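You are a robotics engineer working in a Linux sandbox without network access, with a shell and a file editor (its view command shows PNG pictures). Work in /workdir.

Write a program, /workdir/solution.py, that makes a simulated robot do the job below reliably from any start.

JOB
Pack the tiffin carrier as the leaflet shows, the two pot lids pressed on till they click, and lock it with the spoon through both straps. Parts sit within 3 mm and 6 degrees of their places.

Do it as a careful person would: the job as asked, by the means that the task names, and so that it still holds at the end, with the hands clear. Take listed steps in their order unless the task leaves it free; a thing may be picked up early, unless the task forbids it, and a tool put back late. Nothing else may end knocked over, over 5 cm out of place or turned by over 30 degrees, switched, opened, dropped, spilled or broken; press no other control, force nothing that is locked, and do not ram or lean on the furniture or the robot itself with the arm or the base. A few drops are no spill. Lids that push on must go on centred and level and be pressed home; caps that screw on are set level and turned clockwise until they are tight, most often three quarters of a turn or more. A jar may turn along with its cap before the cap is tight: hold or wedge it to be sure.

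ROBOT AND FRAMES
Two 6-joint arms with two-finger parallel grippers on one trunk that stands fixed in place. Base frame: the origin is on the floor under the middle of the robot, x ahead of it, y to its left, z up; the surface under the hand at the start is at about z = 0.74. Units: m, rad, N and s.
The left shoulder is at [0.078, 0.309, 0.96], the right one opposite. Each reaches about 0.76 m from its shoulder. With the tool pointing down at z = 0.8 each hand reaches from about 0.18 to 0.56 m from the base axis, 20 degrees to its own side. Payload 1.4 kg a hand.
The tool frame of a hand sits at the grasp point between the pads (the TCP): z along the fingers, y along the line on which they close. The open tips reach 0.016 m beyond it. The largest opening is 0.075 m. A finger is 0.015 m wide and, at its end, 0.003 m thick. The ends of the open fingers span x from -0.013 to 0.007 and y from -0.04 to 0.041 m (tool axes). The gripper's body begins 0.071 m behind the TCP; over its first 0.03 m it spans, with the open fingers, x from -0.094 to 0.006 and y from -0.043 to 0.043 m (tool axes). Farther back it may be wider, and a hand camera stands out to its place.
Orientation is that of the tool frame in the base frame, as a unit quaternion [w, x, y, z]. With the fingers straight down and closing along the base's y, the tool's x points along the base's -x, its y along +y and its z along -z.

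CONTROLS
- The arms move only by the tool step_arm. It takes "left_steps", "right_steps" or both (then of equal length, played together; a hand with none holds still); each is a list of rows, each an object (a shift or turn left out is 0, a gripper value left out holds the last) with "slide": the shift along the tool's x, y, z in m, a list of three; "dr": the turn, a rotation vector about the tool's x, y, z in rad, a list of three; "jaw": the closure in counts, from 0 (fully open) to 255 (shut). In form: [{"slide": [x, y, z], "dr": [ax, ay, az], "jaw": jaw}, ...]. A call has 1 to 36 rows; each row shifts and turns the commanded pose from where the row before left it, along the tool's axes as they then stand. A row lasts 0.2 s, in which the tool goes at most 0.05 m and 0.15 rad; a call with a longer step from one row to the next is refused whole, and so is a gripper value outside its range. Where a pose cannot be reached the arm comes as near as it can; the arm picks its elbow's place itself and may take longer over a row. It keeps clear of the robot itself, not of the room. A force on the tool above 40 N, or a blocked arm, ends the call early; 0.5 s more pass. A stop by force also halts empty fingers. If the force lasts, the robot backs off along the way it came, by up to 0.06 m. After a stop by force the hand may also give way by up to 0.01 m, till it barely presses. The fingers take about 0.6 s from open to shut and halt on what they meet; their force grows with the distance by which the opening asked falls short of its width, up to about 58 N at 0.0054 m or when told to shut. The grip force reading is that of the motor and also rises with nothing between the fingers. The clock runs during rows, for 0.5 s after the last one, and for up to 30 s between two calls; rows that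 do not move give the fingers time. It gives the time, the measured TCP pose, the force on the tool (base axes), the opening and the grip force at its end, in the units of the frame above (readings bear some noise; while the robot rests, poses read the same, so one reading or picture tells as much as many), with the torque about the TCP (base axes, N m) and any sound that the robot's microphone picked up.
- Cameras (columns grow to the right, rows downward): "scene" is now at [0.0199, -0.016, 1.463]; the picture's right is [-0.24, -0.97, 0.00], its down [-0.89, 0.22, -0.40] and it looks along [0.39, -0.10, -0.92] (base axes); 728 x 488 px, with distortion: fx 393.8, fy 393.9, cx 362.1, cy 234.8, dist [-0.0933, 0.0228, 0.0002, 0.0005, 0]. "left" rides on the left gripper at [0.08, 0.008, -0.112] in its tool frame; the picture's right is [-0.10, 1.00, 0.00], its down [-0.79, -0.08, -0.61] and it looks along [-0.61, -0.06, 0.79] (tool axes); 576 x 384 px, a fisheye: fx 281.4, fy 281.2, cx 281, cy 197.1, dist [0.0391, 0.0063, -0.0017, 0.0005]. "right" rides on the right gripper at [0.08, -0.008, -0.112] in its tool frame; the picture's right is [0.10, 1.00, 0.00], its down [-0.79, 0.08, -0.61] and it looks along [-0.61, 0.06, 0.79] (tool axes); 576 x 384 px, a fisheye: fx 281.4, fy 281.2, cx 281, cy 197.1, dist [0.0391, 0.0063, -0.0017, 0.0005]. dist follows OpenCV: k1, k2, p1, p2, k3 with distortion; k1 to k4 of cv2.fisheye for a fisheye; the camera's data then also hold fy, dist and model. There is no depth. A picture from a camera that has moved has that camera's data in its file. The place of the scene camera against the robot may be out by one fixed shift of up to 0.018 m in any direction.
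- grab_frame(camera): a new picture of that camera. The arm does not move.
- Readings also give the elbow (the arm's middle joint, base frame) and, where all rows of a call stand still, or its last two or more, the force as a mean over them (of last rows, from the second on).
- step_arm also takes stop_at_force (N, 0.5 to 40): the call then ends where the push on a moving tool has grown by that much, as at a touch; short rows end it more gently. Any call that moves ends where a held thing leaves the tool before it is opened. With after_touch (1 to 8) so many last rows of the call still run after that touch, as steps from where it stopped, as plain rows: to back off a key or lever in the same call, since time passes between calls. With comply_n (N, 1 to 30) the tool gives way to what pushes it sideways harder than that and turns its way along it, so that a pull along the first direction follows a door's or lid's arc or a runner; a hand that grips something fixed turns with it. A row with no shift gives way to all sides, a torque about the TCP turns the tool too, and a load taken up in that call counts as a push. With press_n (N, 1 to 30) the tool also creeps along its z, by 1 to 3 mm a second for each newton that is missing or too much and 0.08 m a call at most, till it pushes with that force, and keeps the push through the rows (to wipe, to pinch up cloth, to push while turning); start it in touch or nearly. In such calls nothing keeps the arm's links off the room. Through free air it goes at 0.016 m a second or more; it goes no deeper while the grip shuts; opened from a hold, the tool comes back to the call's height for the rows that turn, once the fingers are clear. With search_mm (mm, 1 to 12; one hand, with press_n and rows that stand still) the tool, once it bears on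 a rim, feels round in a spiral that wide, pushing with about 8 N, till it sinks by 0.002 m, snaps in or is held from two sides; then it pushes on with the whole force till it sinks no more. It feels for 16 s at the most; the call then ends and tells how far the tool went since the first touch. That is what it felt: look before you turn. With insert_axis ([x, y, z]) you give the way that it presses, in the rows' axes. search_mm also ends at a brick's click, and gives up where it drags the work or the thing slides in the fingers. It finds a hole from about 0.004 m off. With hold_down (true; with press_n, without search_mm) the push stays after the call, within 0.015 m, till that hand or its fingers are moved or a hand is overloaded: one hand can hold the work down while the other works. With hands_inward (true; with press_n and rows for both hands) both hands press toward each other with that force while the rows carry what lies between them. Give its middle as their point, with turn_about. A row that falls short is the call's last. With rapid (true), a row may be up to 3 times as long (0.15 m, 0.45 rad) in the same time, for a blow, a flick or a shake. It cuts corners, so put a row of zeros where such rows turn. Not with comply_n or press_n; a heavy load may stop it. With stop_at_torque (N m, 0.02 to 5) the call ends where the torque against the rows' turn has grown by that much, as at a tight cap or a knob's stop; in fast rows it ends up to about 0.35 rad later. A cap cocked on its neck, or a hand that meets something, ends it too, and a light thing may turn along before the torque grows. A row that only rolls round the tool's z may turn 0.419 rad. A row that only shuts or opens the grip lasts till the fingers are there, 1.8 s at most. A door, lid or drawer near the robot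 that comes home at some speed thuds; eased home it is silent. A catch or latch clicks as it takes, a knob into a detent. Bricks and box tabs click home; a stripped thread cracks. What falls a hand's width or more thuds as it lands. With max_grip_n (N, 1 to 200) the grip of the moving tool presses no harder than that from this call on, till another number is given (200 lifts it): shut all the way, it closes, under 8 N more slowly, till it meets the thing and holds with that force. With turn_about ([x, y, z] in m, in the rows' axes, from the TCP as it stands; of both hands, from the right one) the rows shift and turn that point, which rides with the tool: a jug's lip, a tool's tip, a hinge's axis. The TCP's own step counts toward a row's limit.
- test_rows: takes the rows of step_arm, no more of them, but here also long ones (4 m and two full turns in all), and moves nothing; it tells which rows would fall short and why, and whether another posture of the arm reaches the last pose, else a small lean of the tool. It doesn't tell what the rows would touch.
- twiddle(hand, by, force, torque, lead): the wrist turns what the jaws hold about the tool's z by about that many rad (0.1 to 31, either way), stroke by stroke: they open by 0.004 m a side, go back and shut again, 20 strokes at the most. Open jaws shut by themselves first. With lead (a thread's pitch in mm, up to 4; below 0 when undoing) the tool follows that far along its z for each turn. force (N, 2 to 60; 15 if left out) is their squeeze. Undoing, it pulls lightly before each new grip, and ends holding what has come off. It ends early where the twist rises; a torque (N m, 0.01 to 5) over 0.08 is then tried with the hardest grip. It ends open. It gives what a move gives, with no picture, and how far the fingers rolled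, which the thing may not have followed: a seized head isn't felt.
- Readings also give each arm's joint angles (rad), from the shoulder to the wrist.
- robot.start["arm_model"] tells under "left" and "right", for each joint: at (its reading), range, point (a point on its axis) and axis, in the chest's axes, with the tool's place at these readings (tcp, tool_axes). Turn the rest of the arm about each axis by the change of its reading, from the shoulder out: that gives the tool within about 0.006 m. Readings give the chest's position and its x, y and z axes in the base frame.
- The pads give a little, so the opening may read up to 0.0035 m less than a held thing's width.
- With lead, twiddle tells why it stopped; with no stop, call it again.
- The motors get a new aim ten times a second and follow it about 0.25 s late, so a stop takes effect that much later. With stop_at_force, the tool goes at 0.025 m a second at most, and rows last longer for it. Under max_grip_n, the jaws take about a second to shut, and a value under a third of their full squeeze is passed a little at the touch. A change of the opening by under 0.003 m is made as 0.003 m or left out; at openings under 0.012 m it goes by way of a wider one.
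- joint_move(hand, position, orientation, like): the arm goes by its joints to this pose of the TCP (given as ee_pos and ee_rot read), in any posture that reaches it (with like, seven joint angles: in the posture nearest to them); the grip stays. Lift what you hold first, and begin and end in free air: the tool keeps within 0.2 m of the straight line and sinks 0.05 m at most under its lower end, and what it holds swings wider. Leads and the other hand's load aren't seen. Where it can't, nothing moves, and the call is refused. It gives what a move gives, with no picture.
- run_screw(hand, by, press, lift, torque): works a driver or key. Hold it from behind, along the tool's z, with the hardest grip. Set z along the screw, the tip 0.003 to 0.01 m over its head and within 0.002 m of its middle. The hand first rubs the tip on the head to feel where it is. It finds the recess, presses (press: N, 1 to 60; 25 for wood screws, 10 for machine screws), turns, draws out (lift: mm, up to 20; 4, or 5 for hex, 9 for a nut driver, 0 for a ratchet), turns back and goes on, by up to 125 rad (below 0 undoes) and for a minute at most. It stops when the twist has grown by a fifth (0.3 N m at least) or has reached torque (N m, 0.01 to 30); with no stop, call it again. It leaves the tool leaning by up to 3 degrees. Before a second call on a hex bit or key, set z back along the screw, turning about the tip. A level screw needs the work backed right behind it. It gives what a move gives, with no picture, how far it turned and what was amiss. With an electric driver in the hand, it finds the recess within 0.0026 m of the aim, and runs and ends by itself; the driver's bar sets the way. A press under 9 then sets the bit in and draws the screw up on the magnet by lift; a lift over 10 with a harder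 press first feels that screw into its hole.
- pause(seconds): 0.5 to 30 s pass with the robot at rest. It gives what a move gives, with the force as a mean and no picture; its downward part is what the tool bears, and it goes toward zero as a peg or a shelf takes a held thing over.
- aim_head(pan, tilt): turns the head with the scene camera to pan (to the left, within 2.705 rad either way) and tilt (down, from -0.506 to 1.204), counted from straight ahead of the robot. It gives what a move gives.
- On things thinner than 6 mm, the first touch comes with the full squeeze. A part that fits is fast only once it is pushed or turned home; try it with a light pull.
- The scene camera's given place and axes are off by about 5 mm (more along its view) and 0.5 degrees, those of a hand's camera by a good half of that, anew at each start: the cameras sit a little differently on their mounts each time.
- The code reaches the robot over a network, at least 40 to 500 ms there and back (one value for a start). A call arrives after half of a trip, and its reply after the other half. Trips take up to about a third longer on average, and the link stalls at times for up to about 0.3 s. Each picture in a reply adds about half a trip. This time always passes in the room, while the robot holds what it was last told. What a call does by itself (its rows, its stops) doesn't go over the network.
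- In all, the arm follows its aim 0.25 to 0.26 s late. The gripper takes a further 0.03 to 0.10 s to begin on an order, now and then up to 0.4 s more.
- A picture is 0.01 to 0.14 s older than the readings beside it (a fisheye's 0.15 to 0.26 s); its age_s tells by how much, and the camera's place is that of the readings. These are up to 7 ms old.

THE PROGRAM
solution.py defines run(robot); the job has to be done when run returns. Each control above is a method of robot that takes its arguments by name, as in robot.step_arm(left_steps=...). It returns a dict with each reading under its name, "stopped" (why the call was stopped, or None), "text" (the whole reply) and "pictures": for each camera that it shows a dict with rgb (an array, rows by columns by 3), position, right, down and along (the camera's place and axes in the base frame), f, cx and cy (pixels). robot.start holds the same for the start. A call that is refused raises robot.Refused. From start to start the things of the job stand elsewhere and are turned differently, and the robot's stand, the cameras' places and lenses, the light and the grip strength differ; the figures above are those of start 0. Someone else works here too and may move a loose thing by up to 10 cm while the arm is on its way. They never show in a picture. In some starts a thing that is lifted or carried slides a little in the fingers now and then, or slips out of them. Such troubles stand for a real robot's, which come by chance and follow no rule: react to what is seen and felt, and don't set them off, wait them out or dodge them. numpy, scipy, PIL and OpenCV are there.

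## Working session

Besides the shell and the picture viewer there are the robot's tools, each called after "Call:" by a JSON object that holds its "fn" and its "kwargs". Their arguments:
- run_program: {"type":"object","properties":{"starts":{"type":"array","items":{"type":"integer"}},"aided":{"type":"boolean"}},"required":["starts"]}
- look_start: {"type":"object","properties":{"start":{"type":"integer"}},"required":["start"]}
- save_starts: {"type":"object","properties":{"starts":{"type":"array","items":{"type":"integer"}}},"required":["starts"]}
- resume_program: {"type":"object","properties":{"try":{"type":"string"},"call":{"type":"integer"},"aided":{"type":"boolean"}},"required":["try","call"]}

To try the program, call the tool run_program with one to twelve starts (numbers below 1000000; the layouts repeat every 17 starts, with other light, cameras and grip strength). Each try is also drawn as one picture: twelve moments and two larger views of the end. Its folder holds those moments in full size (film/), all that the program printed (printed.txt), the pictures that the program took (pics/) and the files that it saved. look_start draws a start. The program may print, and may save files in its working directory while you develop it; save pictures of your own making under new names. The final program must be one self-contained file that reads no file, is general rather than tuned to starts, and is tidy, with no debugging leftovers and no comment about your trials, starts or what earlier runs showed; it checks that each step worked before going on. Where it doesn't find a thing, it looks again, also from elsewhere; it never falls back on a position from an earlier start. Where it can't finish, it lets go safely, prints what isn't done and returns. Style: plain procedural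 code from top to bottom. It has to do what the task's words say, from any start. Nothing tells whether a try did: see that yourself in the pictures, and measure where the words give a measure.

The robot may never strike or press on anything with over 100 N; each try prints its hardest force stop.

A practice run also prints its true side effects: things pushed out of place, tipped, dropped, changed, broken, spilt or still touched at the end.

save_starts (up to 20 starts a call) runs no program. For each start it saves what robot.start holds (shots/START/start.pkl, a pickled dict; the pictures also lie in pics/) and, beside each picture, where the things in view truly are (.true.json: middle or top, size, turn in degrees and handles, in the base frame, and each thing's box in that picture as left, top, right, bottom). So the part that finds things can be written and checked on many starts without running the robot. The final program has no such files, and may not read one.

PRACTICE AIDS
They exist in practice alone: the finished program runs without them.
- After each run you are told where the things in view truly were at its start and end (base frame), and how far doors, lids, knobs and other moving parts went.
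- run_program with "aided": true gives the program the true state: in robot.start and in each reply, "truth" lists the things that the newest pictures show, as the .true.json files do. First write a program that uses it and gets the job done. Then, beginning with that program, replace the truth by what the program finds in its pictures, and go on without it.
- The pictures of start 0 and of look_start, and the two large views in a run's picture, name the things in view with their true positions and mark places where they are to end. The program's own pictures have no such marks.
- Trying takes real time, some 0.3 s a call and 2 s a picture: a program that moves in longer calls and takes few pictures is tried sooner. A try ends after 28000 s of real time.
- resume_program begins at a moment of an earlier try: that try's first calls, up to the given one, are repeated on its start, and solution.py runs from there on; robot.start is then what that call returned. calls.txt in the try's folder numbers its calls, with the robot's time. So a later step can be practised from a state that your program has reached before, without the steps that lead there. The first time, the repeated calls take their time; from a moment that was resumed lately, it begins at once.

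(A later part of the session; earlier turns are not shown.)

```bash
cd /workdir; cat src/p4_plan.py src/p5_move.py
```

```text
# ---------------------------------------------------------------- room to move
# Paths are arrays of joint readings. A cargo is a part's name with its pose in the hand.

FAR = 0.06
LEVERS = np.array([0.45, 0.45, 0.4, 0.22, 0.17, 0.1])
STAND_FRONT, STAND_TOP = 0.16, 0.86
room = {}


def balls(points, radius=0.0):
    return np.column_stack([points, np.broadcast_to(radius, len(points))])


def arm_balls(hand, q):
    frames = true_links(hand, q)
    starts, ends, radii = arm_rods(hand, frames)
    along = starts + np.linspace(0, 1, 7)[:, None, None] * (ends - starts)
    fingers = [apply(frames[6] @ shift(y=aside), piece['corners']) for piece, aside in hand_pieces(arms[hand]['width'])]
    return np.vstack([balls(along.reshape(-1, 3), np.tile(radii, 7) + 0.01), balls(np.vstack(fingers), 0.02)])


def surroundings(without=()):
    """Balls (x, y, z, radius) that stand for all things in the room but the arms and the named parts."""
    neck = balls(block_points((-20,), (0,), np.arange(900, 1500, 50)), 0.075)
    parts = [balls(apply(pose_of(name), SHAPES[name]['points'])) for name in things if name not in without]
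    return np.vstack([room['clutter'], neck] + parts)


def off_stand(hand, frames, corners):
    """The gap between an arm and the slab that the robot's shoulders stand on."""
    starts, ends, radii = arm_rods(hand, frames)
    points = np.concatenate([apply(frames[6], corners), starts[:, 1:], ends[:, 1:]], 1)
    gaps = np.maximum(points[..., 0] - STAND_FRONT, points[..., 2] - STAND_TOP) - 0.003
    return (gaps - np.r_[np.zeros(len(corners)), radii[1:], radii[1:]]).min(1)


def clearance(hand, path, width, others, cargo=None, ground=None):
    """How near the arm, the hand and its cargo come to anything, at each point of a path."""
    frames = true_links(hand, path)
    starts, ends, radii = arm_rods(hand, frames)
    corners = np.vstack([piece['corners'] + (0, aside, 0) for piece, aside in hand_pieces(width)])
    body = apply(frames[6], corners)
    gap = np.minimum(off_stand(hand, frames, corners), off_stand(hand, links(hand, path), corners))
    gap = np.minimum(np.minimum(gap, FAR), body[..., 1].min(1) - room['wall'])
    for end in (starts[:, 1:], ends[:, 1:]):
        above = np.minimum(end[..., 2] - (ground or TABLE), end[..., 1] - room['wall'])
        gap = np.minimum(gap, (above - radii[1:]).min(1))
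    if ground:
        gap = np.minimum(gap, body[..., 2].min(1) - ground)
    foot = starts[:, :1] - (0, 0, 0.07)
    outer = np.concatenate([body, ends[:, -1:]], 1)
    own = rod_distance(outer, np.concatenate([foot, starts[:, :1]], 1), np.concatenate([starts[:, :1], ends[:, :1]], 1))
    gap = np.minimum(gap, own.min((1, 2)) - 0.075)
    for i in range(len(radii)):
        span = np.vstack([starts[:, i], ends[:, i]])
        reach = (radii[i] + FAR + others[:, 3])[:, None]
        near = others[((others[:, :3] > span.min(0) - reach) & (others[:, :3] < span.max(0) + reach)).all(1)]
        if len(near):
            distance = rod_distance(near[:, :3], starts[:, i:i + 1], ends[:, i:i + 1])[..., 0]
            gap = np.minimum(gap, (distance - near[:, 3]).min(1) - radii[i])
    local = apply(inverse(frames[6]), others[:, :3])
    local[..., 1] = np.abs(local[..., 1])
    at, which = np.nonzero((np.abs(local - (-0.045, 0, -0.034)) - others[:, 3:] < np.array([52, 65, 50]) * MM + FAR).all(-1))
    near = local[at, which]
    inside = [((near - (0, aside, 0)) @ piece['planes'][:, :3].T + piece['planes'][:, 3]).max(1)
              for piece, aside in [(PALM, 0)] + [(piece, width / 2) for piece in FINGERS[1]]]
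    np.minimum.at(gap, at, np.min(inside, 0) - others[which, 3])
    if cargo:
        shape, T = SHAPES[cargo[0]], frames[6] @ cargo[1]
        local = apply(inverse(T), others[:, :3]) / MM
        local[..., 0] = np.maximum(np.abs(local[..., 0]) - shape['radius'] + shape['girth'], 0)
        aside = np.linalg.norm(local[..., :2], axis=-1) - shape['girth']
        beyond = np.maximum(aside, np.abs(local[..., 2] - shape['height'] / 2) - shape['height'] / 2) * MM
        front = np.maximum(T[:, 0, 3] - shape['radius'] * MM - STAND_FRONT, T[:, 2, 3] - STAND_TOP)
        own = rod_distance(T[:, None, :3, 3], starts[:, :1], ends[:, :1])[:, 0, 0] - shape['radius'] * MM - 0.06
        gap = np.min([gap, (beyond - others[:, 3]).min(1), front, own, T[:, 2, 3] - ground,
                      T[:, 1, 3] - shape['radius'] * MM - room['wall']], 0)
    return gap


def straight(hand, poses, step=0.008):
    """The path along straight lines through the given poses of the tool."""
    way = [poses[0]]
    for a, b in zip(poses, poses[1:]):
        motion = to_six(inverse(a) @ b)
        count = int(max(np.linalg.norm(motion[:3]), 0.2 * np.linalg.norm(motion[3:])) / step) + 1
        way += [a @ to_pose(motion * (i + 1) / count) for i in range(count)]
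    return readings_for(hand, np.array(way))


def levelled(hand, path, cargo):
    if cargo is None:
        return path
    T = true_links(hand, path)[6] @ cargo[1]
    return readings_for(hand, shift(*T[:, :3, 3].T) @ turn('z', heading(T)) @ inverse(cargo[1]))


def travel(a, b):
    return np.linalg.norm((a - b) * LEVERS, axis=-1)


def blend(hand, a, b, cargo):
    """From one posture to another by the joints, with the cargo kept level on the way."""
    share = np.linspace(0, 1, int(travel(a, b) / 0.015) + 3)[:, None]
    path = levelled(hand, a + share * (b - a), cargo)
    return path + (1 - share) * (a - path[0]) + share * (b - path[-1])


def route(hand, start, goal, width, cargo=None):
    """A free path between two postures: the shortest over waypoints above them and strewn between."""
    others = np.vstack([surroundings(cargo[:1] if cargo else ()), arm_balls(OTHER[hand], arms[OTHER[hand]]['q'])])
    nodes = ends = np.array([start, goal])
    tight = clearance(hand, ends, width, others, cargo, room['ground'])
    tools = true_links(hand, ends)[6]

    def slack(path, margin):
        away = np.linalg.norm(true_links(hand, path)[6][:, None, :3, 3] - tools[:, :3, 3], axis=-1)
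        wanted = np.minimum(margin, (tight - 0.003 + 8 * margin * np.maximum(away - 0.015, 0)).min(1))
        return np.minimum(0.2 * (joint_room(path) - min(0.03, joint_room(ends).min() - 0.01)),
                          clearance(hand, path, width, others, cargo, room['ground']) - wanted)

    for count, margin in ((30, 0.024), (120, 0.022), (200, 0.016), (200, 0.01)):
        rise = np.repeat(np.arange(0.03, 0.3, 0.03), 2)
        above = readings_for(hand, shift(z=rise) @ np.tile(tools, (len(rise) // 2, 1, 1)))
        between = start + rng.uniform(-0.1, 1.1, (count, 6)).mean(1, keepdims=True) * (goal - start)
        between = np.where(rng.random((count, 1)) < 0.5, between, ends[rng.integers(2, size=count)])
        offsets = rng.normal((-0.03, 0, 0.08), (0.06, 0.06, 0.09), (count, 3))
        strewn = readings_for(hand, shift(*offsets.T) @ true_links(hand, between + rng.normal(0, 0.15, (count, 6)))[6])
        fresh = levelled(hand, np.vstack([above, strewn]), cargo)
        nodes = np.vstack([nodes, fresh[slack(fresh, margin) > 0]])
        cost, legs, scaled = travel(nodes[:, None], nodes) + 0.03, {}, nodes * LEVERS
        for _ in range(30 + count // 2):
            before = dijkstra(cost, indices=0, return_predecessors=True)[1]
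            if before[1] < 0:
                break
            chain = [1]
            while chain[0] != 0:
                chain.insert(0, before[chain[0]])
            for i, j in zip(chain, chain[1:]):
                if (i, j) not in legs:
                    legs[i, j] = blend(hand, nodes[i], nodes[j], cargo)
                    free = slack(legs[i, j], margin)
                    if free.min() < 0 or np.abs(np.diff(legs[i, j], axis=0)).max() > 0.35:
                        worst = scaled[i] + np.argmin(free) / (len(free) - 1) * (scaled[j] - scaled[i])
                        cost[rod_distance(worst[None], scaled[:, None], scaled[None])[:, 0] < -1.5 * free.min()] = np.inf
                        cost[i, j] = cost[j, i] = np.inf
                        break
            else:
                return np.vstack([start[None]] + [legs[pair][1:] for pair in zip(chain, chain[1:])])
    raise Trouble(f'no free way for the {hand} hand')


# ---------------------------------------------------------------- where to take hold

def grasps(name):
    """Poses of the tool on a part, with their cost: the camera sees best with little lean."""
    shape = SHAPES[name]
    around, yaw, roll, lean = grid(shape.get('around', (0,)), shape.get('facings', (0,)), shape.get('rolls', (0,)),
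                                   (*range(-32, 41, 8), 46, 50, 53))
    poses = (turn('z', around * DEG) @ shift(*np.array(shape['hold']) * MM) @ turn('x', roll * DEG)
             @ pointing(yaw * DEG, lean * DEG) @ inverse(PINCH))
    return poses, (np.maximum(0, lean - 12) / 18) ** 2 + (np.minimum(0, lean) / 25) ** 2 + (roll / 20) ** 2 + (around / 90) ** 2


def likenesses(name):
    """The turns about its axis that leave a part looking the same."""
    return turn('z', np.arange(0, 2 * np.pi - 0.01, SHAPES[name].get('period', 10 * DEG)))


def opening(name):
    return min(0.075, (SHAPES[name]['thickness'] + 2 * SHAPES[name]['spare']) * MM)


def strain(path):
    """The cost of postures near the ends of the joints' travel or with a nearly straight elbow."""
    return (np.maximum(0, 1 - joint_room(path) / 0.3) ** 2 + np.maximum(0, 4.5 - (path[..., 2] - CRANK) / 0.2) ** 2
            + 0.05 * path[..., 5] ** 2)


def options(name, poses, hands=HANDS, grasp=None, graze=0.0):
    """The least cost of leading a part through poses, by hand, grasp and likeness of the part."""
    tools, own = grasps(name) if grasp is None else (grasp[None], np.zeros(1))
    ways = poses @ likenesses(name)[:, None]
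    least = np.full((2, len(tools), len(ways)), np.inf)
    for hand in hands:
        keys = readings_for(hand, ways @ tools[:, None, None])
        least[HANDS.index(hand)] = np.where(joint_room(keys).min(-1) > 0.06, strain(keys).max(-1) + own[:, None] / 2, np.inf)
    return dict(name=name, ways=ways, tools=tools, least=least, known={}, others=surroundings((name,)) - (0, 0, 0, graze))


def full_cost(option, key):
    """The cost of a hand and grasp with regard to what stands around, and the part's last pose."""
    if key not in option['known']:
        hand, grasp, width = HANDS[key[0]], option['tools'][key[1]], opening(option['name'])
        costs, best = option['least'][key], (np.inf, None)
        for i in np.argsort(costs):
            if costs[i] >= best[0]:
                break
            way = option['ways'][i]
            keys = readings_for(hand, way @ grasp)
            own = balls(apply(way[-1], SHAPES[option['name']]['points']))
            gap = min(clearance(hand, keys, width, option['others']).min(),
                      0.006 + clearance(hand, keys[-1:], width, own)[0])
            if gap > 0.002:
                path = straight(hand, way @ grasp, 0.015)
                gap = min(gap, clearance(hand, path, width, option['others']).min())
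                cost = costs[i] + 3 * max(0, 1 - gap / 0.014) ** 2
                if gap > 0.002 and cost < best[0] and np.abs(np.diff(path, axis=0)).max() < 0.3:
                    best = (cost, way[-1])
        option['known'][key] = best
    return option['known'][key]


def pair_bounds(first, last):
    return first['least'].min(-1) + last['least'].min(-1)


def best_leg(first, last, limit=np.inf):
    """The cheapest hand and grasp that serve at both ends of a leg."""
    bounds, best = pair_bounds(first, last), dict(cost=limit)
    for key in zip(*np.unravel_index(np.argsort(bounds, None), bounds.shape)):
        if bounds[key] >= best['cost']:
            break
        cost, end = full_cost(last, key)
        if cost < best['cost'] and cost + full_cost(first, key)[0] < best['cost']:
            best = dict(cost=cost + full_cost(first, key)[0], hand=HANDS[key[0]], grasp=last['tools'][key[1]],
                        start=full_cost(first, key)[1], end=end)
    return best if 'hand' in best else dict(cost=np.inf)


def vantage(hand, target, along, others):
    """A posture from which a hand's camera looks at a point from a little above, and from the side of a heading."""
    yaw, distance = grid(np.arange(0, 360, 4) * DEG, np.arange(0.22, 0.42, 0.02))
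    eyes = shift(*target) @ pointing(yaw, 63 * DEG) @ shift(z=-distance)
    postures = readings_for(hand, shift(*eyes[:, :3, 3].T) @ pointing(yaw, 46 * DEG) @ shift(*-MOUNT[hand][:3, 3]))
    costs = strain(postures) + ((np.abs(wrap(yaw - along)) - 70 * DEG) / 0.5) ** 2 + (distance - 0.22) / 0.06
    free = (joint_room(postures) > 0.06) & (clearance(hand, postures, 0.075, others, ground=room['ground']) > 0.025)
    if not free.any():
        raise Trouble(f'the {hand} hand has no place to watch from')
    return postures[np.argmin(np.where(free, costs, np.inf))]


def free_spots(name, near, count, reserved=()):
    """Places on the table with room for a part, the nearest to a point first."""
    spots = np.column_stack(grid(np.arange(0.2, 0.6, 0.01), np.arange(-0.6, 0.4, 0.01)))
    others = np.vstack([surroundings((name,)), *reserved])
    gap = (cdist(spots, others[:, :2]) - others[:, 3]).min(1)
    gap = np.minimum(gap, spots[:, 0] - STAND_FRONT) - SHAPES[name]['radius'] * MM
    costs = np.where(gap > 0.01, np.linalg.norm(spots - near, axis=1) + 2 * np.maximum(0, 0.03 - gap), np.inf)
    chosen = []
    while len(chosen) < count and costs.min() < np.inf:
        chosen.append(spots[np.argmin(costs)])
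        costs[np.linalg.norm(spots - chosen[-1], axis=1) < 0.04] = np.inf
    return chosen


# ---------------------------------------------------------------- moving the arms
# A joint trails its aim by its friction and gives way to loads; the aims sent make up for both.

STIFFNESS = np.array([80, 80, 80, 10, 10, 10])
FRICTION = np.array([4, 4, 4, 6, 6, 5]) * 1e-3
JITTER = np.array([2.2, 3, 3, 2.5, 2.2, 2.2]) * 1e-3
PARKED = np.array([-1.45, -0.38, 1.76, 1.25, 1.57, 0])
SUBSETS = np.array(list(itertools.product((0, 1), repeat=6)))


def read_arms(reply):
    """Takes the joints' readings, made finer by the reading of the tool's position."""
    for hand, arm in arms.items():
        q = np.delete(reply[hand + '_joint angles'], 2)
        frames = links(hand, q)
        tool = frames[6][:3, 3]
        J = adjoint(shift(*-tool))[:3] @ joint_twists(hand, frames).T
        q = q + J.T @ np.linalg.solve(J @ J.T + 0.01 * np.eye(3), reply[hand + '_ee_pos'] - tool)
        loosen_play(hand, q - arm.get('q', q))
        arm.update(q=q, width=reply[hand + '_gripper_width'])


def begin_arms(robot):
    for hand in SIDE:
        arms[hand] = dict(load=np.zeros(3), load_at=np.zeros(3), bias=np.zeros(6), gap=0.075, way=None)
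    read_arms(robot.start)
    for hand in SIDE:
        take_aim(robot, hand)


def take_aim(robot, hand):
    """Sets the arm's aim to where it stands, so that the aim is known."""
    arm = arms[hand]
    arm['aim'] = aims_for(hand, arm['q'], np.zeros(6), arm['load'])
    T = links(hand, arm['aim'])[6]
    try:
        read_arms(robot.joint_move(hand=hand, position=T[:3, 3].tolist(),
                                   orientation=np.roll(Rotation.from_matrix(T[:3, :3]).as_quat(), 1).tolist()))
    except robot.Refused:
        arm['aim'] = arm['q']


def aims_for(hand, q, way, load):
    """The aims at which joints that move the given way (1, -1 or 0) come to rest at q under a load."""
    arm, frames = arms[hand], links(hand, q)
    twists = joint_twists(hand, frames)
    borne = torques(twists, apply(frames[6], arm['load_at'][None])[..., 0, :], load)
    friction = FRICTION + 0.09 * np.abs(borne + own_weight(frames, twists)) / STIFFNESS
    return np.clip(q + arm['bias'] + way * friction - borne / STIFFNESS, LOWEST + 0.002, HIGHEST - 0.002)


def paced(path, speed):
    """A path as rows of 0.2 s that speed up and slow down smoothly."""
    along = np.r_[0, np.cumsum(np.maximum(travel(path[1:], path[:-1]), 0.2 * np.abs(np.diff(path, axis=0)).max(1)))]
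    count = int(along[-1] / (0.2 * speed) + 0.7) + 1
    pace = np.minimum(np.minimum(np.arange(1, count + 3), np.arange(count + 2, 0, -1)), 3) if count > 1 else np.ones(1)
    marks = along[-1] * np.cumsum(pace) / pace.sum()
    return np.column_stack([np.interp(marks, along, joint) for joint in path.T])


def rows_to(hand, aims):
    """The rows that lead from the present aim through the given ones."""
    rows, T = [], links(hand, arms[hand]['aim'])[6]
    for goal in links(hand, aims)[6]:
        step = to_six(inverse(T) @ goal)
        for left in range(int(max(np.linalg.norm(step[:3]) / 0.048, np.linalg.norm(step[3:]) / 0.145)) + 1, 0, -1):
            step = to_six(inverse(T) @ goal) / left
            rows.append(dict(slide=step[:3].tolist(), dr=step[3:].tolist()))
            T = T @ to_pose(step)
    arms[hand]['aim'] = aims[-1]
    return rows + [{}, {}]


def send(robot, hand, rows, **options):
    """Plays rows and notes any click; a stop by force ends the step."""
    for first in range(0, len(rows), 36):
        reply = robot.step_arm(**{hand + '_steps': rows[first:first + 36]}, **options)
        read_arms(reply)
        arms[hand]['clicked'] = arms[hand].get('clicked') or any(word in reply.get('heard', '') for word in ('snap', 'click'))
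        if reply['stopped'] or 'out of reach' in reply['text']:
            take_aim(robot, hand)
            raise Trouble(f'the {hand} hand was stopped: {reply["stopped"] or "out of reach"}')
    return reply


def learn_bias(hand, wanted, moved):
    """Joints that fell short of where they were sent, or went beyond it, will do much the same next time."""
    arm = arms[hand]
    short = wanted - arm['q']
    unhindered = np.abs(short).max() < 0.018
    arm['bias'] = np.clip(0.92 * arm['bias'] + 0.55 * unhindered * moved * np.clip(short, -0.008, 0.008), -0.012, 0.012)


def jaw_for(gap):
    return int(np.clip(round(255 - gap / 0.075 * 247), 0, 255)) if gap < 0.075 else 0


def drive(robot, hand, path, speed=0.2, load=None, gap=None):
    """Follows a path, while the load borne and the fingers' opening go over to new values."""
    arm, free = arms[hand], load is None
    goals = paced(np.vstack([arm['q'], path]), speed)
    load = arm['load'] if free else np.array(load, float)
    if len(goals) < 4 and np.linalg.norm(load - arm['load']) > 1:
        goals = np.vstack([goals, goals[[-1, -1, -1]]])
    loads = arm['load'] + np.linspace(0, 1, len(goals) + 1)[1:, None] * (load - arm['load'])
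    ways, last = [np.zeros(6)], arm['q']
    for q in goals:
        moving = np.abs(q - last) > 0.0012
        ways.append(np.where(moving, np.sign(q - last), ways[-1]))
        last = np.where(moving, q, last)
    rows = rows_to(hand, aims_for(hand, goals, np.array(ways[1:]), loads))
    if gap is not None and gap != arm['gap']:
        rows[0] = dict(rows[0], jaw=jaw_for(gap))
        arm['gap'] = gap
    arm.update(load=load, wanted=goals[-1])
    send(robot, hand, rows)
    learn_bias(hand, goals[-1], free * 0.6 * np.abs(ways[-1]))


def nudge(robot, hand, step, free=True):
    """A small step of some joints; the others get their aims set so that they stay where they are."""
    arm = arms[hand]
    wanted = arm['wanted'] = arm['q'] + step
    goals = np.linspace(arm['q'], wanted, int(travel(arm['q'], wanted) / 0.012) + 2)[1:]
    send(robot, hand, rows_to(hand, aims_for(hand, goals, np.sign(step), arm['load'])))
    learn_bias(hand, wanted, free * np.abs(np.sign(step)))


def best_step(hand, nose, goal, tolerance):
    """The joint step that best brings a pose on the hand to a goal; every joint moved adds its jitter."""
    frames = true_links(hand, arms[hand]['q'])
    miss = to_six(inverse(goal) @ frames[6] @ nose) / tolerance
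    J = adjoint(inverse(goal)) @ joint_twists(hand, frames).T / tolerance[:, None] * SUBSETS[:, None]
    steps = np.linalg.solve(np.swapaxes(J, 1, 2) @ J + 100 * np.eye(6), (-miss @ J)[..., None])
    costs = ((miss + (J @ steps)[..., 0]) ** 2).sum(1) + 0.5 * ((J * JITTER) ** 2).sum((1, 2))
    return steps[np.argmin(costs), :, 0] * (np.abs(miss).max() > 1)


def settle(robot, hand, nose, goal, tolerance, tries=4):
    """Nudges until the readings put a pose on the hand at its goal; tells whether it was there already."""
    for count in range(tries):
        step = best_step(hand, nose, goal, tolerance)
        if not step.any():
            return count == 0
        nudge(robot, hand, step)
    return False


def fingers(robot, hand, gap, **options):
    arms[hand]['gap'] = gap
    send(robot, hand, [dict(jaw=jaw_for(gap)), {}, {}], **options)


def cargo_of(hand):
    return next(((name, relative(name, hand)) for name in things if things[name]['carrier'] == hand), None)


def go(robot, hand, goal, gap=None):
    """Takes a free way to a posture."""
    arm, cargo = arms[hand], cargo_of(hand)
    path = route(hand, arm['q'], goal, max(arm['width'], gap or 0), cargo)
    drive(robot, hand, path, 0.12 if cargo else 0.2, gap=gap)


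def slide(robot, hand, poses, speed=0.06, load=None):
    """Goes straight through the given poses of the tool."""
    drive(robot, hand, straight(hand, [pose_of(hand), *poses])[1:], speed, load)


def rise(robot, hand, height, speed=0.06):
    """Goes straight up, as far as the joints allow."""
    path = straight(hand, [pose_of(hand), shift(z=height) @ pose_of(hand)], 0.004)
    drive(robot, hand, path[np.minimum.accumulate(joint_room(path) > min(0.03, joint_room(path[0]) - 0.004))], speed)


def park(robot, hand):
    if travel(arms[hand]['q'], PARKED) > 0.03:
        go(robot, hand, PARKED, 0.075)


def picture_of(robot, camera):
    return prepare(robot.grab_frame(camera=camera)['pictures'][camera], camera)


def look(robot, *cameras):
    """Studies a new picture from each camera; tells for each part in view how well it was found."""
    for name, thing in things.items():
        if thing['carrier'] in SIDE:
            doubt(name, SHAPES[name].get('creep', spread(0.5, 0.5, 0.5, 0.5)), relative(thing['carrier'], name) @ PINCH)
    fits = [entry for camera in cameras for entry in study(picture_of(robot, camera)).items()]
    return dict(sorted(fits, key=lambda entry: entry[1]['good']))
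```

```bash
cd /workdir; cat src/p6_find.py; cat solution.py; cat devrun.py; cat build.sh; cat tools/tr.sh
```

```text
# ---------------------------------------------------------------- finding the parts

PLAN_X, PLAN_Y = np.arange(0.14, 0.8, 0.002), np.arange(-0.78, 0.62, 0.002)
KINDS = [TIERS, INNER_LIDS] + [(name,) for name in SHAPES if name not in TIERS + INNER_LIDS]


def plan_view(xs, ys, z):
    return np.stack(np.meshgrid(xs, ys, [z], indexing='ij'), -1)[:, :, 0]


def pixels(picture, points):
    """Where points of the room lie in a picture, and which of them it shows."""
    X = apply(inverse(camera_located(picture)[0]), points)
    uv = project(picture, X).reshape(-1, points.shape[-2], 2)
    return uv, (sample(picture['clear'], uv) > 0) & (X[..., 2] > 0)


def add_hues(picture):
    """Notes for each pixel the logarithms of red and green over blue, less the table's, and if it shows the table."""
    logs = np.log(picture['image'] + 2)
    logs[..., :2] -= logs[..., 2:]
    uv, shown = pixels(picture, block_points(range(200, 600, 10), range(-500, 500, 10), (1000 * TABLE,)))
    tones = sample(logs, uv)[shown]
    logs -= np.median(tones[tones[:, 0] <= np.median(tones[:, 0])], 0)
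    picture['hues'] = logs[..., :2].copy()
    picture['table'] = (np.abs(logs - (0.02, 0.01, -0.2)) < (0.15, 0.09, 0.65)).all(-1).astype(np.uint8)


def merit(picture, name, fit):
    """How well a fit bears out that the part stands there on the table: outline, colour and surroundings."""
    if not fit['found']:
        return 0
    shape, T = SHAPES[name], camera_located(picture)[0] @ fit['pose']
    uv, shown = pixels(picture, apply(T, shape['patch']))
    shown &= sample(picture['image'], uv).max(-1) < 245
    hue = np.array(shape.get('hue', STEEL_HUE))
    off = np.median(sample(picture['hues'], uv)[shown], 0) - hue if shown.mean() > 0.5 else 0.2 * hue
    uv, shown = pixels(picture, apply(T, ring_points(shape['radius'] + 14, (-shape.get('raised', 0),))))
    bare = sample(picture['table'], uv)[shown].sum() / (shown.sum() + 1)
    tinge = min(0.3, (off @ unit(hue[::-1] * (1, -1)) / 0.3) ** 2) if shape.get('pure') else 0
    return fit['found'] / (len(fit['edges']) + 4) - 1.5 * (off @ off) / (hue @ hue) - tinge - 1.5 * max(0, 0.45 - bare)


def rough_places(picture, name, count):
    """Where on the table the level outline of a part best fits a picture that is laid flat."""
    shape = SHAPES[name]
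    edges = shape['edges'][(shape['edges'][:, 16] > 0) & (shape['edges'][:, 8] == 1)]
    edges = edges[edges[:, 2] == np.median(edges[:, 2])]
    ground = shape.get('raised', 0) * MM + TABLE
    uv, shown = pixels(picture, plan_view(PLAN_X, PLAN_Y, ground + edges[0, 2]))
    flat = cv2.GaussianBlur(sample(picture['image'], uv) @ edges[0, 12:15].astype(np.float32), (0, 0), 0.8)
    slope = np.stack(np.gradient(flat), -1)
    slope *= shown[..., None]
    slope /= np.linalg.norm(slope, axis=-1, keepdims=True) + 4
    half = int(shape['radius']) // 2 + 2
    slope = cv2.copyMakeBorder(slope, half, half, half, half, cv2.BORDER_CONSTANT)
    yaws = np.arange(0, shape['period'], 3 * DEG) if shape['girth'] < shape['radius'] / 2 else [0]
    best, best_yaw = np.full(flat.shape, -np.inf), np.zeros(flat.shape)
    for yaw in yaws:
        turned, stencil = moved(edges, turn('z', yaw)), np.zeros((2 * half + 1, 2 * half + 1, 2), np.float32)
        np.add.at(stencil, tuple((turned[:, :2] / 0.002 + half).round().astype(int).T), -turned[:, 9:11])
        score = cv2.matchTemplate(slope, stencil, cv2.TM_CCORR) / len(edges)
        best, best_yaw = np.maximum(best, score), np.where(score > best, yaw, best_yaw)
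    places = []
    while len(places) < count and best.max() > 0.15:
        i, j = np.unravel_index(np.argmax(best), best.shape)
        places.append(shift(PLAN_X[i], PLAN_Y[j], ground) @ turn('z', best_yaw[i, j]))
        best[max(0, i - 10):i + 11, max(0, j - 10):j + 11] = 0
    return places


def sighting(picture, name, place, in_view):
    """The fit of a part from a rough place, with the best of all its headings."""
    shape, sigma = SHAPES[name], standing(name, 3, 2)
    sigma[2] += 0.3 * np.sqrt(np.diag(belief['P'])[AT['scene']][2]) * (picture['camera'] == 'scene')
    fit = refit(picture, name, place, sigma, in_view)
    if 'period' in shape and fit['found']:
        headings = fit['place'] @ turn('z', np.arange(0, 2 * np.pi, DEG))
        fit = max((refit(picture, name, guess, sigma, in_view) for guess in likeliest(picture, name, headings, shape['edges'], 3)),
                  key=lambda other: other['found'])
    return fit


def overlap(name, T, other, place):
    """Whether two parts would stand on each other."""
    spines = [apply(pose, block_points(np.linspace(-1, 1, 9) * (SHAPES[part]['radius'] - SHAPES[part]['girth']), [0], [0]))
              for part, pose in ((name, T), (other, place))]
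    return cdist(spines[0][:, :2], spines[1][:, :2]).min() < 0.75 * (SHAPES[name]['girth'] + SHAPES[other]['girth']) * MM


def search(picture, verdict, names):
    """Looks all over the table for the named parts, and enters each where it fits better than it did."""
    in_view = blockers(picture['camera'])
    in_view = ({name: back for name, back in in_view[0].items() if name not in names}, in_view[1])
    taken = {name: pose_of(name) for name in in_view[0] if things[name]['carrier'] == 'table'}
    offers = [(merit(picture, name, verdict[name]) + 0.12, name, pose_of(name), None) for name in names if name in verdict]
    offers += [(0, name, pose_of(name), None) for name in names if name in things and name not in verdict]
    for kind in KINDS:
        sought = [name for name in kind if name in names]
        for place in rough_places(picture, kind[0], len(kind) + 4) if sought else ():
            if not any(overlap(kind[0], place, *other) for other in taken.items()):
                fit = sighting(picture, kind[0], place, in_view)
                if fit['found'] and len(fit['edges']) > 0.7 * facing(SHAPES[kind[0]]['edges'], fit['pose']).sum():
                    offers += [(merit(picture, name, fit), name, fit['place'], fit) for name in sought]
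    note_offers(offers)
    for worth, name, place, fit in sorted(offers, key=lambda offer: -offer[0]):
        if name in taken or (fit and worth < SHAPES[name].get('sure', 0.55)) or any(overlap(name, place, *other) for other in taken.items()):
            continue
        taken[name] = place
        if fit:
            enter(picture, name, place)
    for name in set(names) - set(taken):
        things.pop(name, None)


def enter(picture, name, place):
    """Takes a part into the filter at the place where a picture shows it."""
    T = upright(inverse(pose_of('table')) @ place)
    T[2, 3] = SHAPES[name].get('raised', 0) * MM
    set_thing(name, 'table', T, standing(name, 15, 4 if 'period' in SHAPES[name] else 0.01))
    fit = match(picture, SHAPES[name]['edges'], located(name), blockers(picture['camera']))
    if convincing(fit):
        absorb(fit)


# ---------------------------------------------------------------- whatever else stands on the table

MAP_X, MAP_Y, MAP_Z = np.arange(0.21, 0.95, 0.01), np.arange(-0.9, 0.8, 0.01), TABLE + np.arange(0, 0.3, 0.01)


def carve(picture, solid):
    """Clears the cells of the room through which a picture shows the table or a known part."""
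    eye, sight = camera_located(picture)[0], 0.7 if picture['camera'] in SIDE else 1.5
    free = cv2.morphologyEx(picture['table'], cv2.MORPH_CLOSE, np.ones((2, 2))) * np.float32(sight)
    for name in things:
        top = apply(pose_of(name), np.vstack([SHAPES[name]['points'], SHAPES[name]['edges'][:, :3]]))
        X = apply(inverse(eye), np.vstack([top, top * (1, 1, 0) + TABLE * UP]))
        if X[:, 2].min() > 0.03:
            hull, far = cv2.convexHull(project(picture, X).round().astype(np.int32)), np.linalg.norm(X, axis=1).max()
            patch = cv2.fillConvexPoly(np.zeros_like(free), hull, min(sight, far + 0.03))
            free = np.maximum(free, cv2.dilate(patch, np.ones((9, 9))))
    free = cv2.erode(free * picture['clear'], cv2.getStructuringElement(cv2.MORPH_ELLIPSE, (9, 9)))
    for level, z in zip(solid, MAP_Z):
        cells = plan_view(MAP_X, MAP_Y, z)
        uv, shown = pixels(picture, cells)
        level &= ~(shown & (np.linalg.norm(cells - eye[:3, 3], axis=-1) < sample(free, uv)))


def map_room(solid):
    """Keeps the surface of what is left standing on the table, and the wall at the table's right end."""
    room['wall'] = MAP_Y[np.argmax((~solid[0]).sum(0) > 8)]
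    solid[:3] = np.maximum.accumulate(solid[2::-1])[::-1]
    solid = np.minimum.accumulate(solid)
    k, i, j = np.nonzero(solid & ~binary_erosion(solid, border_value=1) & (MAP_Y > room['wall'] + 0.03))
    kept = (k < 5) | ((k + i + j) % 2 == 0)
    rest = apply(pose_of('spoon'), block_points(np.linspace(-58, 48, 12), (-11, 11), (0,)))
    room['clutter'] = balls(np.vstack([np.c_[MAP_X[i], MAP_Y[j], MAP_Z[k]][kept], rest]), 0.004)


# ---------------------------------------------------------------- looking around

VIEWS = [(hand, x, y * SIDE[hand], yaw * SIDE[hand]) for hand in ('right', 'left')
         for x, y, yaw in ((0.28, 0.44, -0.25), (0.3, 0.33, 0.35), (0.42, 0.22, 0), (0.3, 0.1, -0.7))]


def inspect(robot, camera, thorough=False):
    """Takes a picture and searches it for the parts that are missing or no longer where they were."""
    picture = picture_of(robot, camera)
    if camera in SIDE:
        study_fingers(picture)
    verdict = study(picture)
    add_hues(picture)
    doubted = [name for name in verdict if things[name]['carrier'] == 'table' and (thorough or not verdict[name]['good'])]
    search(picture, verdict, missing() + [name for name in doubted if name != 'frame' or not packed('rice tier')])
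    return dict(picture, verdict=verdict)


def packed(name):
    return name in things and things[name].get('packed', False)


def carrier_seen(verdict):
    return any(fit['good'] for name, fit in verdict.items() if name == 'frame' or packed(name))


def missing():
    return [name for name in SHAPES if name not in things]


def view_from(robot, view, thorough=False):
    hand, x, y, yaw = view
    park(robot, OTHER[hand])
    go(robot, hand, readings_for(hand, shift(x, y, 1.05) @ pointing(yaw, 0.08)), 0.075)
    return inspect(robot, hand, thorough)


def find_missing(robot):
    """Looks from the head and then from one viewpoint after another, till every part has been seen."""
    for aside in (0, 0.05):
        for hand in SIDE:
            if missing():
                park(robot, hand)
        if missing():
            inspect(robot, 'scene')
        for hand, x, y, yaw in VIEWS:
            if missing():
                view_from(robot, (hand, x + aside, y, yaw - 6 * aside * SIDE[hand]))
    if missing():
        raise Trouble('not found: ' + ', '.join(missing()))


def find_carrier(robot):
    """Looks for the loaded carrier farther and farther around where it stood, from the head and from a hand."""
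    for reach in (0, 10, 40):
        for hand in SIDE:
            park(robot, hand)
        for camera in ('scene', 'right'):
            if camera in SIDE:
                x, y = pose_of('frame')[:2, 3]
                go(robot, camera, readings_for(camera, shift(x - 0.06, y, 1.09) @ pointing(0.4, 0.3)), 0.075)
            doubt('frame', spread(reach, 0, 0, reach / 5))
            if carrier_seen(look(robot, camera)):
                return
    raise Trouble('the carrier is not to be seen')


def survey(robot):
    """Finds the parts and maps all else, with the hands above anything that may stand on the table."""
    room.update(ground=0.98, wall=-0.63, clutter=np.zeros((0, 4)))
    for hand in SIDE:
        slide(robot, hand, [shift(z=max(0.01, 1.06 - pose_of(hand)[2, 3])) @ pose_of(hand)], 0.15)
    for hand in SIDE:
        park(robot, hand)
    robot.aim_head(pan=-0.05, tilt=1.1)
    room['head'] = inspect(robot, 'scene')['position']
    solid = np.ones((len(MAP_Z), len(MAP_X), len(MAP_Y)), bool)
    for view in VIEWS:
        carve(view_from(robot, view, thorough=True), solid)
    park(robot, 'left')
    find_missing(robot)
    carve(inspect(robot, 'scene'), solid)
    map_room(solid)
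    room['ground'] = TABLE + 0.04


def note_offers(offers):
    pass
import sys
sys.path.insert(0,'/workdir')
from devrun import *
def run(robot):
    out=sys.stdout; sys.stdout=open('trace.txt','w',buffering=1)
    try:
        if robot.start['t']>0.5:
            lay=json.load(open('/workdir/resume.json'))
            q=np.array(robot.start['right_joint angles']); best=None
            for run_,call in lay:
                b,a,t,r=pickle.load(open(f'/workdir/runs/{run_}/ck_{call}.pkl','rb')); d=np.abs(np.delete(q,2)-a['right']['q']).max()
                if best is None or d<best[0]: best=(d,run_,call)
            d,run_,call=best; print('resume',best)
            load(f'/workdir/runs/{run_}/ck_{call}.pkl'); robot=hook(robot,first=call)
            try:
                c=cargo_of('right')
                if c:
                    try: C.put(robot,'right',c[0],arms['right']['way'])
                    except Trouble as e: print('Mishap',e); free_hands(robot)
                if not packed('spoon'): pack(robot)
                free_hands(robot)
            except Trouble as e: print('Mishap: gave up',e); give_up(robot)
        else:
            robot=hook(robot); C.run(robot)
        C.look(robot,'scene')
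    except Exception: traceback.print_exc(file=sys.stdout)
    sys.stdout.close(); sys.stdout=out
    L=open('trace.txt').read().split('\n')
    print('\n'.join([l[:130] for l in L if l.startswith('Mishap') or 'REENTER' in l or 'SLIP' in l][:10]+[l[:130] for l in L if l.startswith('=====')][-1:]+[l[:160] for l in L[-3:]]))
"""dev only: logging, overlays, truth initialisation, checkpoints"""
import sys,os,time,pickle,glob,json,traceback
sys.path.insert(0,'/workdir'); sys.path.insert(0,'/workdir/tools')
os.environ['OMP_NUM_THREADS']='1'; os.environ['OPENBLAS_NUM_THREADS']='1'
import numpy as np, cv2
cv2.setNumThreads(1)
import core as C
from core import *
from dev import draw,label,layout,truth_list,NAMES
from rec import Rec
np.set_printoptions(precision=1,suppress=True,linewidth=200)
U=np.r_[[1e3]*3,[1/DEG]*3]
N={'pic':0}; T0=time.time()
def fm(v,d=1): return '['+' '.join(f'{x:.{d}f}' for x in v)+']'
def hook(robot,overlay=True,first=0):
    R=Rec(robot); R.n=first; st=C.study; sd=C.send
    os.makedirs('ov',exist_ok=True); SF=open('states.pkl','wb')
    def study(p,*a,**k):
        before=pickle.dumps((dict(belief,P=belief['P'].astype(np.float32)),arms,things))
        v=st(p,*a,**k); N['pic']+=1
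        pickle.dump((R.n,p['camera'],before,{n:(f['pose'],f['good'],f['share'],things[n]['carrier']) for n,f in v.items()}),SF); SF.flush()
        print(f"   p[{R.n}] {p['camera']}",' '.join(f"{a[:3]}{a[-1]}{'' if f['good'] else '!'}:{f['share']:.2f}/{f['surprise']:.0f}" for a,f in v.items() if not f['good'] or f['surprise']>8 or things[a]['carrier']!='table' or a=='frame'),flush=True)
        if overlay: cv2.imwrite(f"ov/{R.n:04d}{p['camera'][0]}.jpg",label(draw(p,v,1.5),f"{p['camera']} call {R.n}"),[cv2.IMWRITE_JPEG_QUALITY,85])
        return v
    def send(robot,hand,rows,**k):
        r=sd(robot,hand,rows,**k); a=arms[hand]
        txt=r['text']; snd=[l for l in txt.split('\n') if 'sound' in l.lower() or 'hear' in l.lower() or 'short' in l.lower() or 'click' in l.lower()]
        print(f"   m[{R.n}] t={r['t']:.0f} w{time.time()-T0:.0f} c{time.process_time():.0f} {hand[0]} rows {len(rows)} miss {fm((a['q']-a.get('wanted',a['q']))*1e3,0)} bias {fm(a['bias']*1e3,0)} w {a['width']*1e3:.1f} F {fm(r[hand+'_force'])}",*snd,flush=True)
        return r
    def note(tag,name,at):
        print(f"  {tag}[{R.n}] {name} @{at['reference'][:5]} {at['pose'][0,3]*1e3:.0f},{at['pose'][2,3]*1e3:.0f}: {fm(miss_at(name,at)*U)} +-{fm(uncertainty(name,at['reference'])[:5]*U[:5])}",flush=True)
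    def checkpoint(robot,name): save(R,name.replace(' ','_'))
    en=C.enter
    def enter(p,name,place):
        if name in things: print(f"  REENTER[{R.n}] {name} {p['camera']} moved {fm((place[:2,3]-pose_of(name)[:2,3])*1e3,0)} turned {wrap(heading(place)-heading(pose_of(name)),SHAPES[name].get('period',1e-9))/DEG:.0f}",flush=True)
        en(p,name,place)
    C.enter=enter; C.study=study; C.send=send; C.note=note; C.checkpoint=checkpoint
    return R
def which_layout(robot):
    p=np.array(robot.start['right_ee_pos']+robot.start['left_ee_pos'])
    return int(np.argmin([np.abs(p-np.array(o['right_ee_pos']+o['left_ee_pos'])).sum() for o in (pickle.load(open(f'/workdir/shots/{s}/start.pkl','rb')) for s in range(17))]))
def save(R,name):
    pickle.dump((belief,arms,things,dict(room)),open(f'ck_{R.n}.pkl','wb')); print(f' == checkpoint {name} at call {R.n}')
def load(path):
    for d,s in zip((belief,arms,things,room),pickle.load(open(path,'rb'))): d.clear(); d.update(s)
    room.setdefault('head',np.array([0.02,-0.016,1.463]))
    for n,t in things.items():
        if t['carrier'] in SHAPES: t.setdefault('packed',True)
    for h,a in arms.items():
        w=a.get('way'); c=cargo_of(h)
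        a['way']=WAYS[c[0]] if c and w is not None and (not isinstance(w,list) or w[-1]['reference']!='table') else (w if isinstance(w,list) else None)
def six(T): return to_six(T)*U
def truth_init(lay):
    items=layout(lay)
    for n,T in truth_list(items).items(): set_thing(n,'table',T,spread(1,0.2,0.1,1 if 'period' in SHAPES[n] else 0.01))
    F=pose_of('frame')
    if np.sin(heading(F)+0.5)>0: set_turned('frame',turn('z',np.pi))
    cl=[]
    for t in items:
        if NAMES.get(t['name'],t['name']) in SHAPES or t['name'] in ('inner lid','tiffin leaflet','spoon rest') or 'centre' not in t or t['centre'][1]>0.8: continue
        s=np.array(t['size'])/2
        P=np.column_stack(grid(*[np.linspace(-a,a,int(2*a/0.02)+2) for a in s])); cl.append(apply(shift(*t['centre'])@turn('z',t['yaw']*DEG),P))
    far=max(0.63,max(pose_of(n)[0,3]+0.07 for n in things if -0.42<pose_of(n)[1,3]<0.0))
    cl.append(block_points((far*1e3,),np.arange(-430,0,20),np.arange(740,1010,20)))
    room['clutter']=balls(np.vstack(cl),0.005)
def first_survey(robot,start):
    for h,s in SIDE.items():
        p=prepare(start['pictures'][h],h); study_fingers(p); C.study(p)
    for h,s in SIDE.items():
        for y,yaw in ((0.12,-0.7),(0.33,0.3)):
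            go(robot,h,readings_for(h,shift(0.3,y*s,1.03)@pointing(yaw*s,0.25))); p=picture_of(robot,h); study_fingers(p); C.study(p)
        park(robot,h)
#!/bin/sh
cd /workdir; cat src/p[0-9]*.py > core.py
#!/bin/sh
# tr.sh run from to [m]: trace between calls
f=$(ls -d /workdir/runs/$1*)/trace.txt
awk -v a=$2 -v b=$3 -v m=$4 '{ if (match($0,/\[[0-9]+\]/)) n=substr($0,RSTART+1,RLENGTH-2)+0; if (n>=a && n<=b && (m=="m" || $1 !~ /^m\[/ || $0 ~ /heard/)) print }' $f | sed 's/bias \[[^]]*\] //; s/ +-\[.*//; s/ rows / /' | cut -c1-150
```

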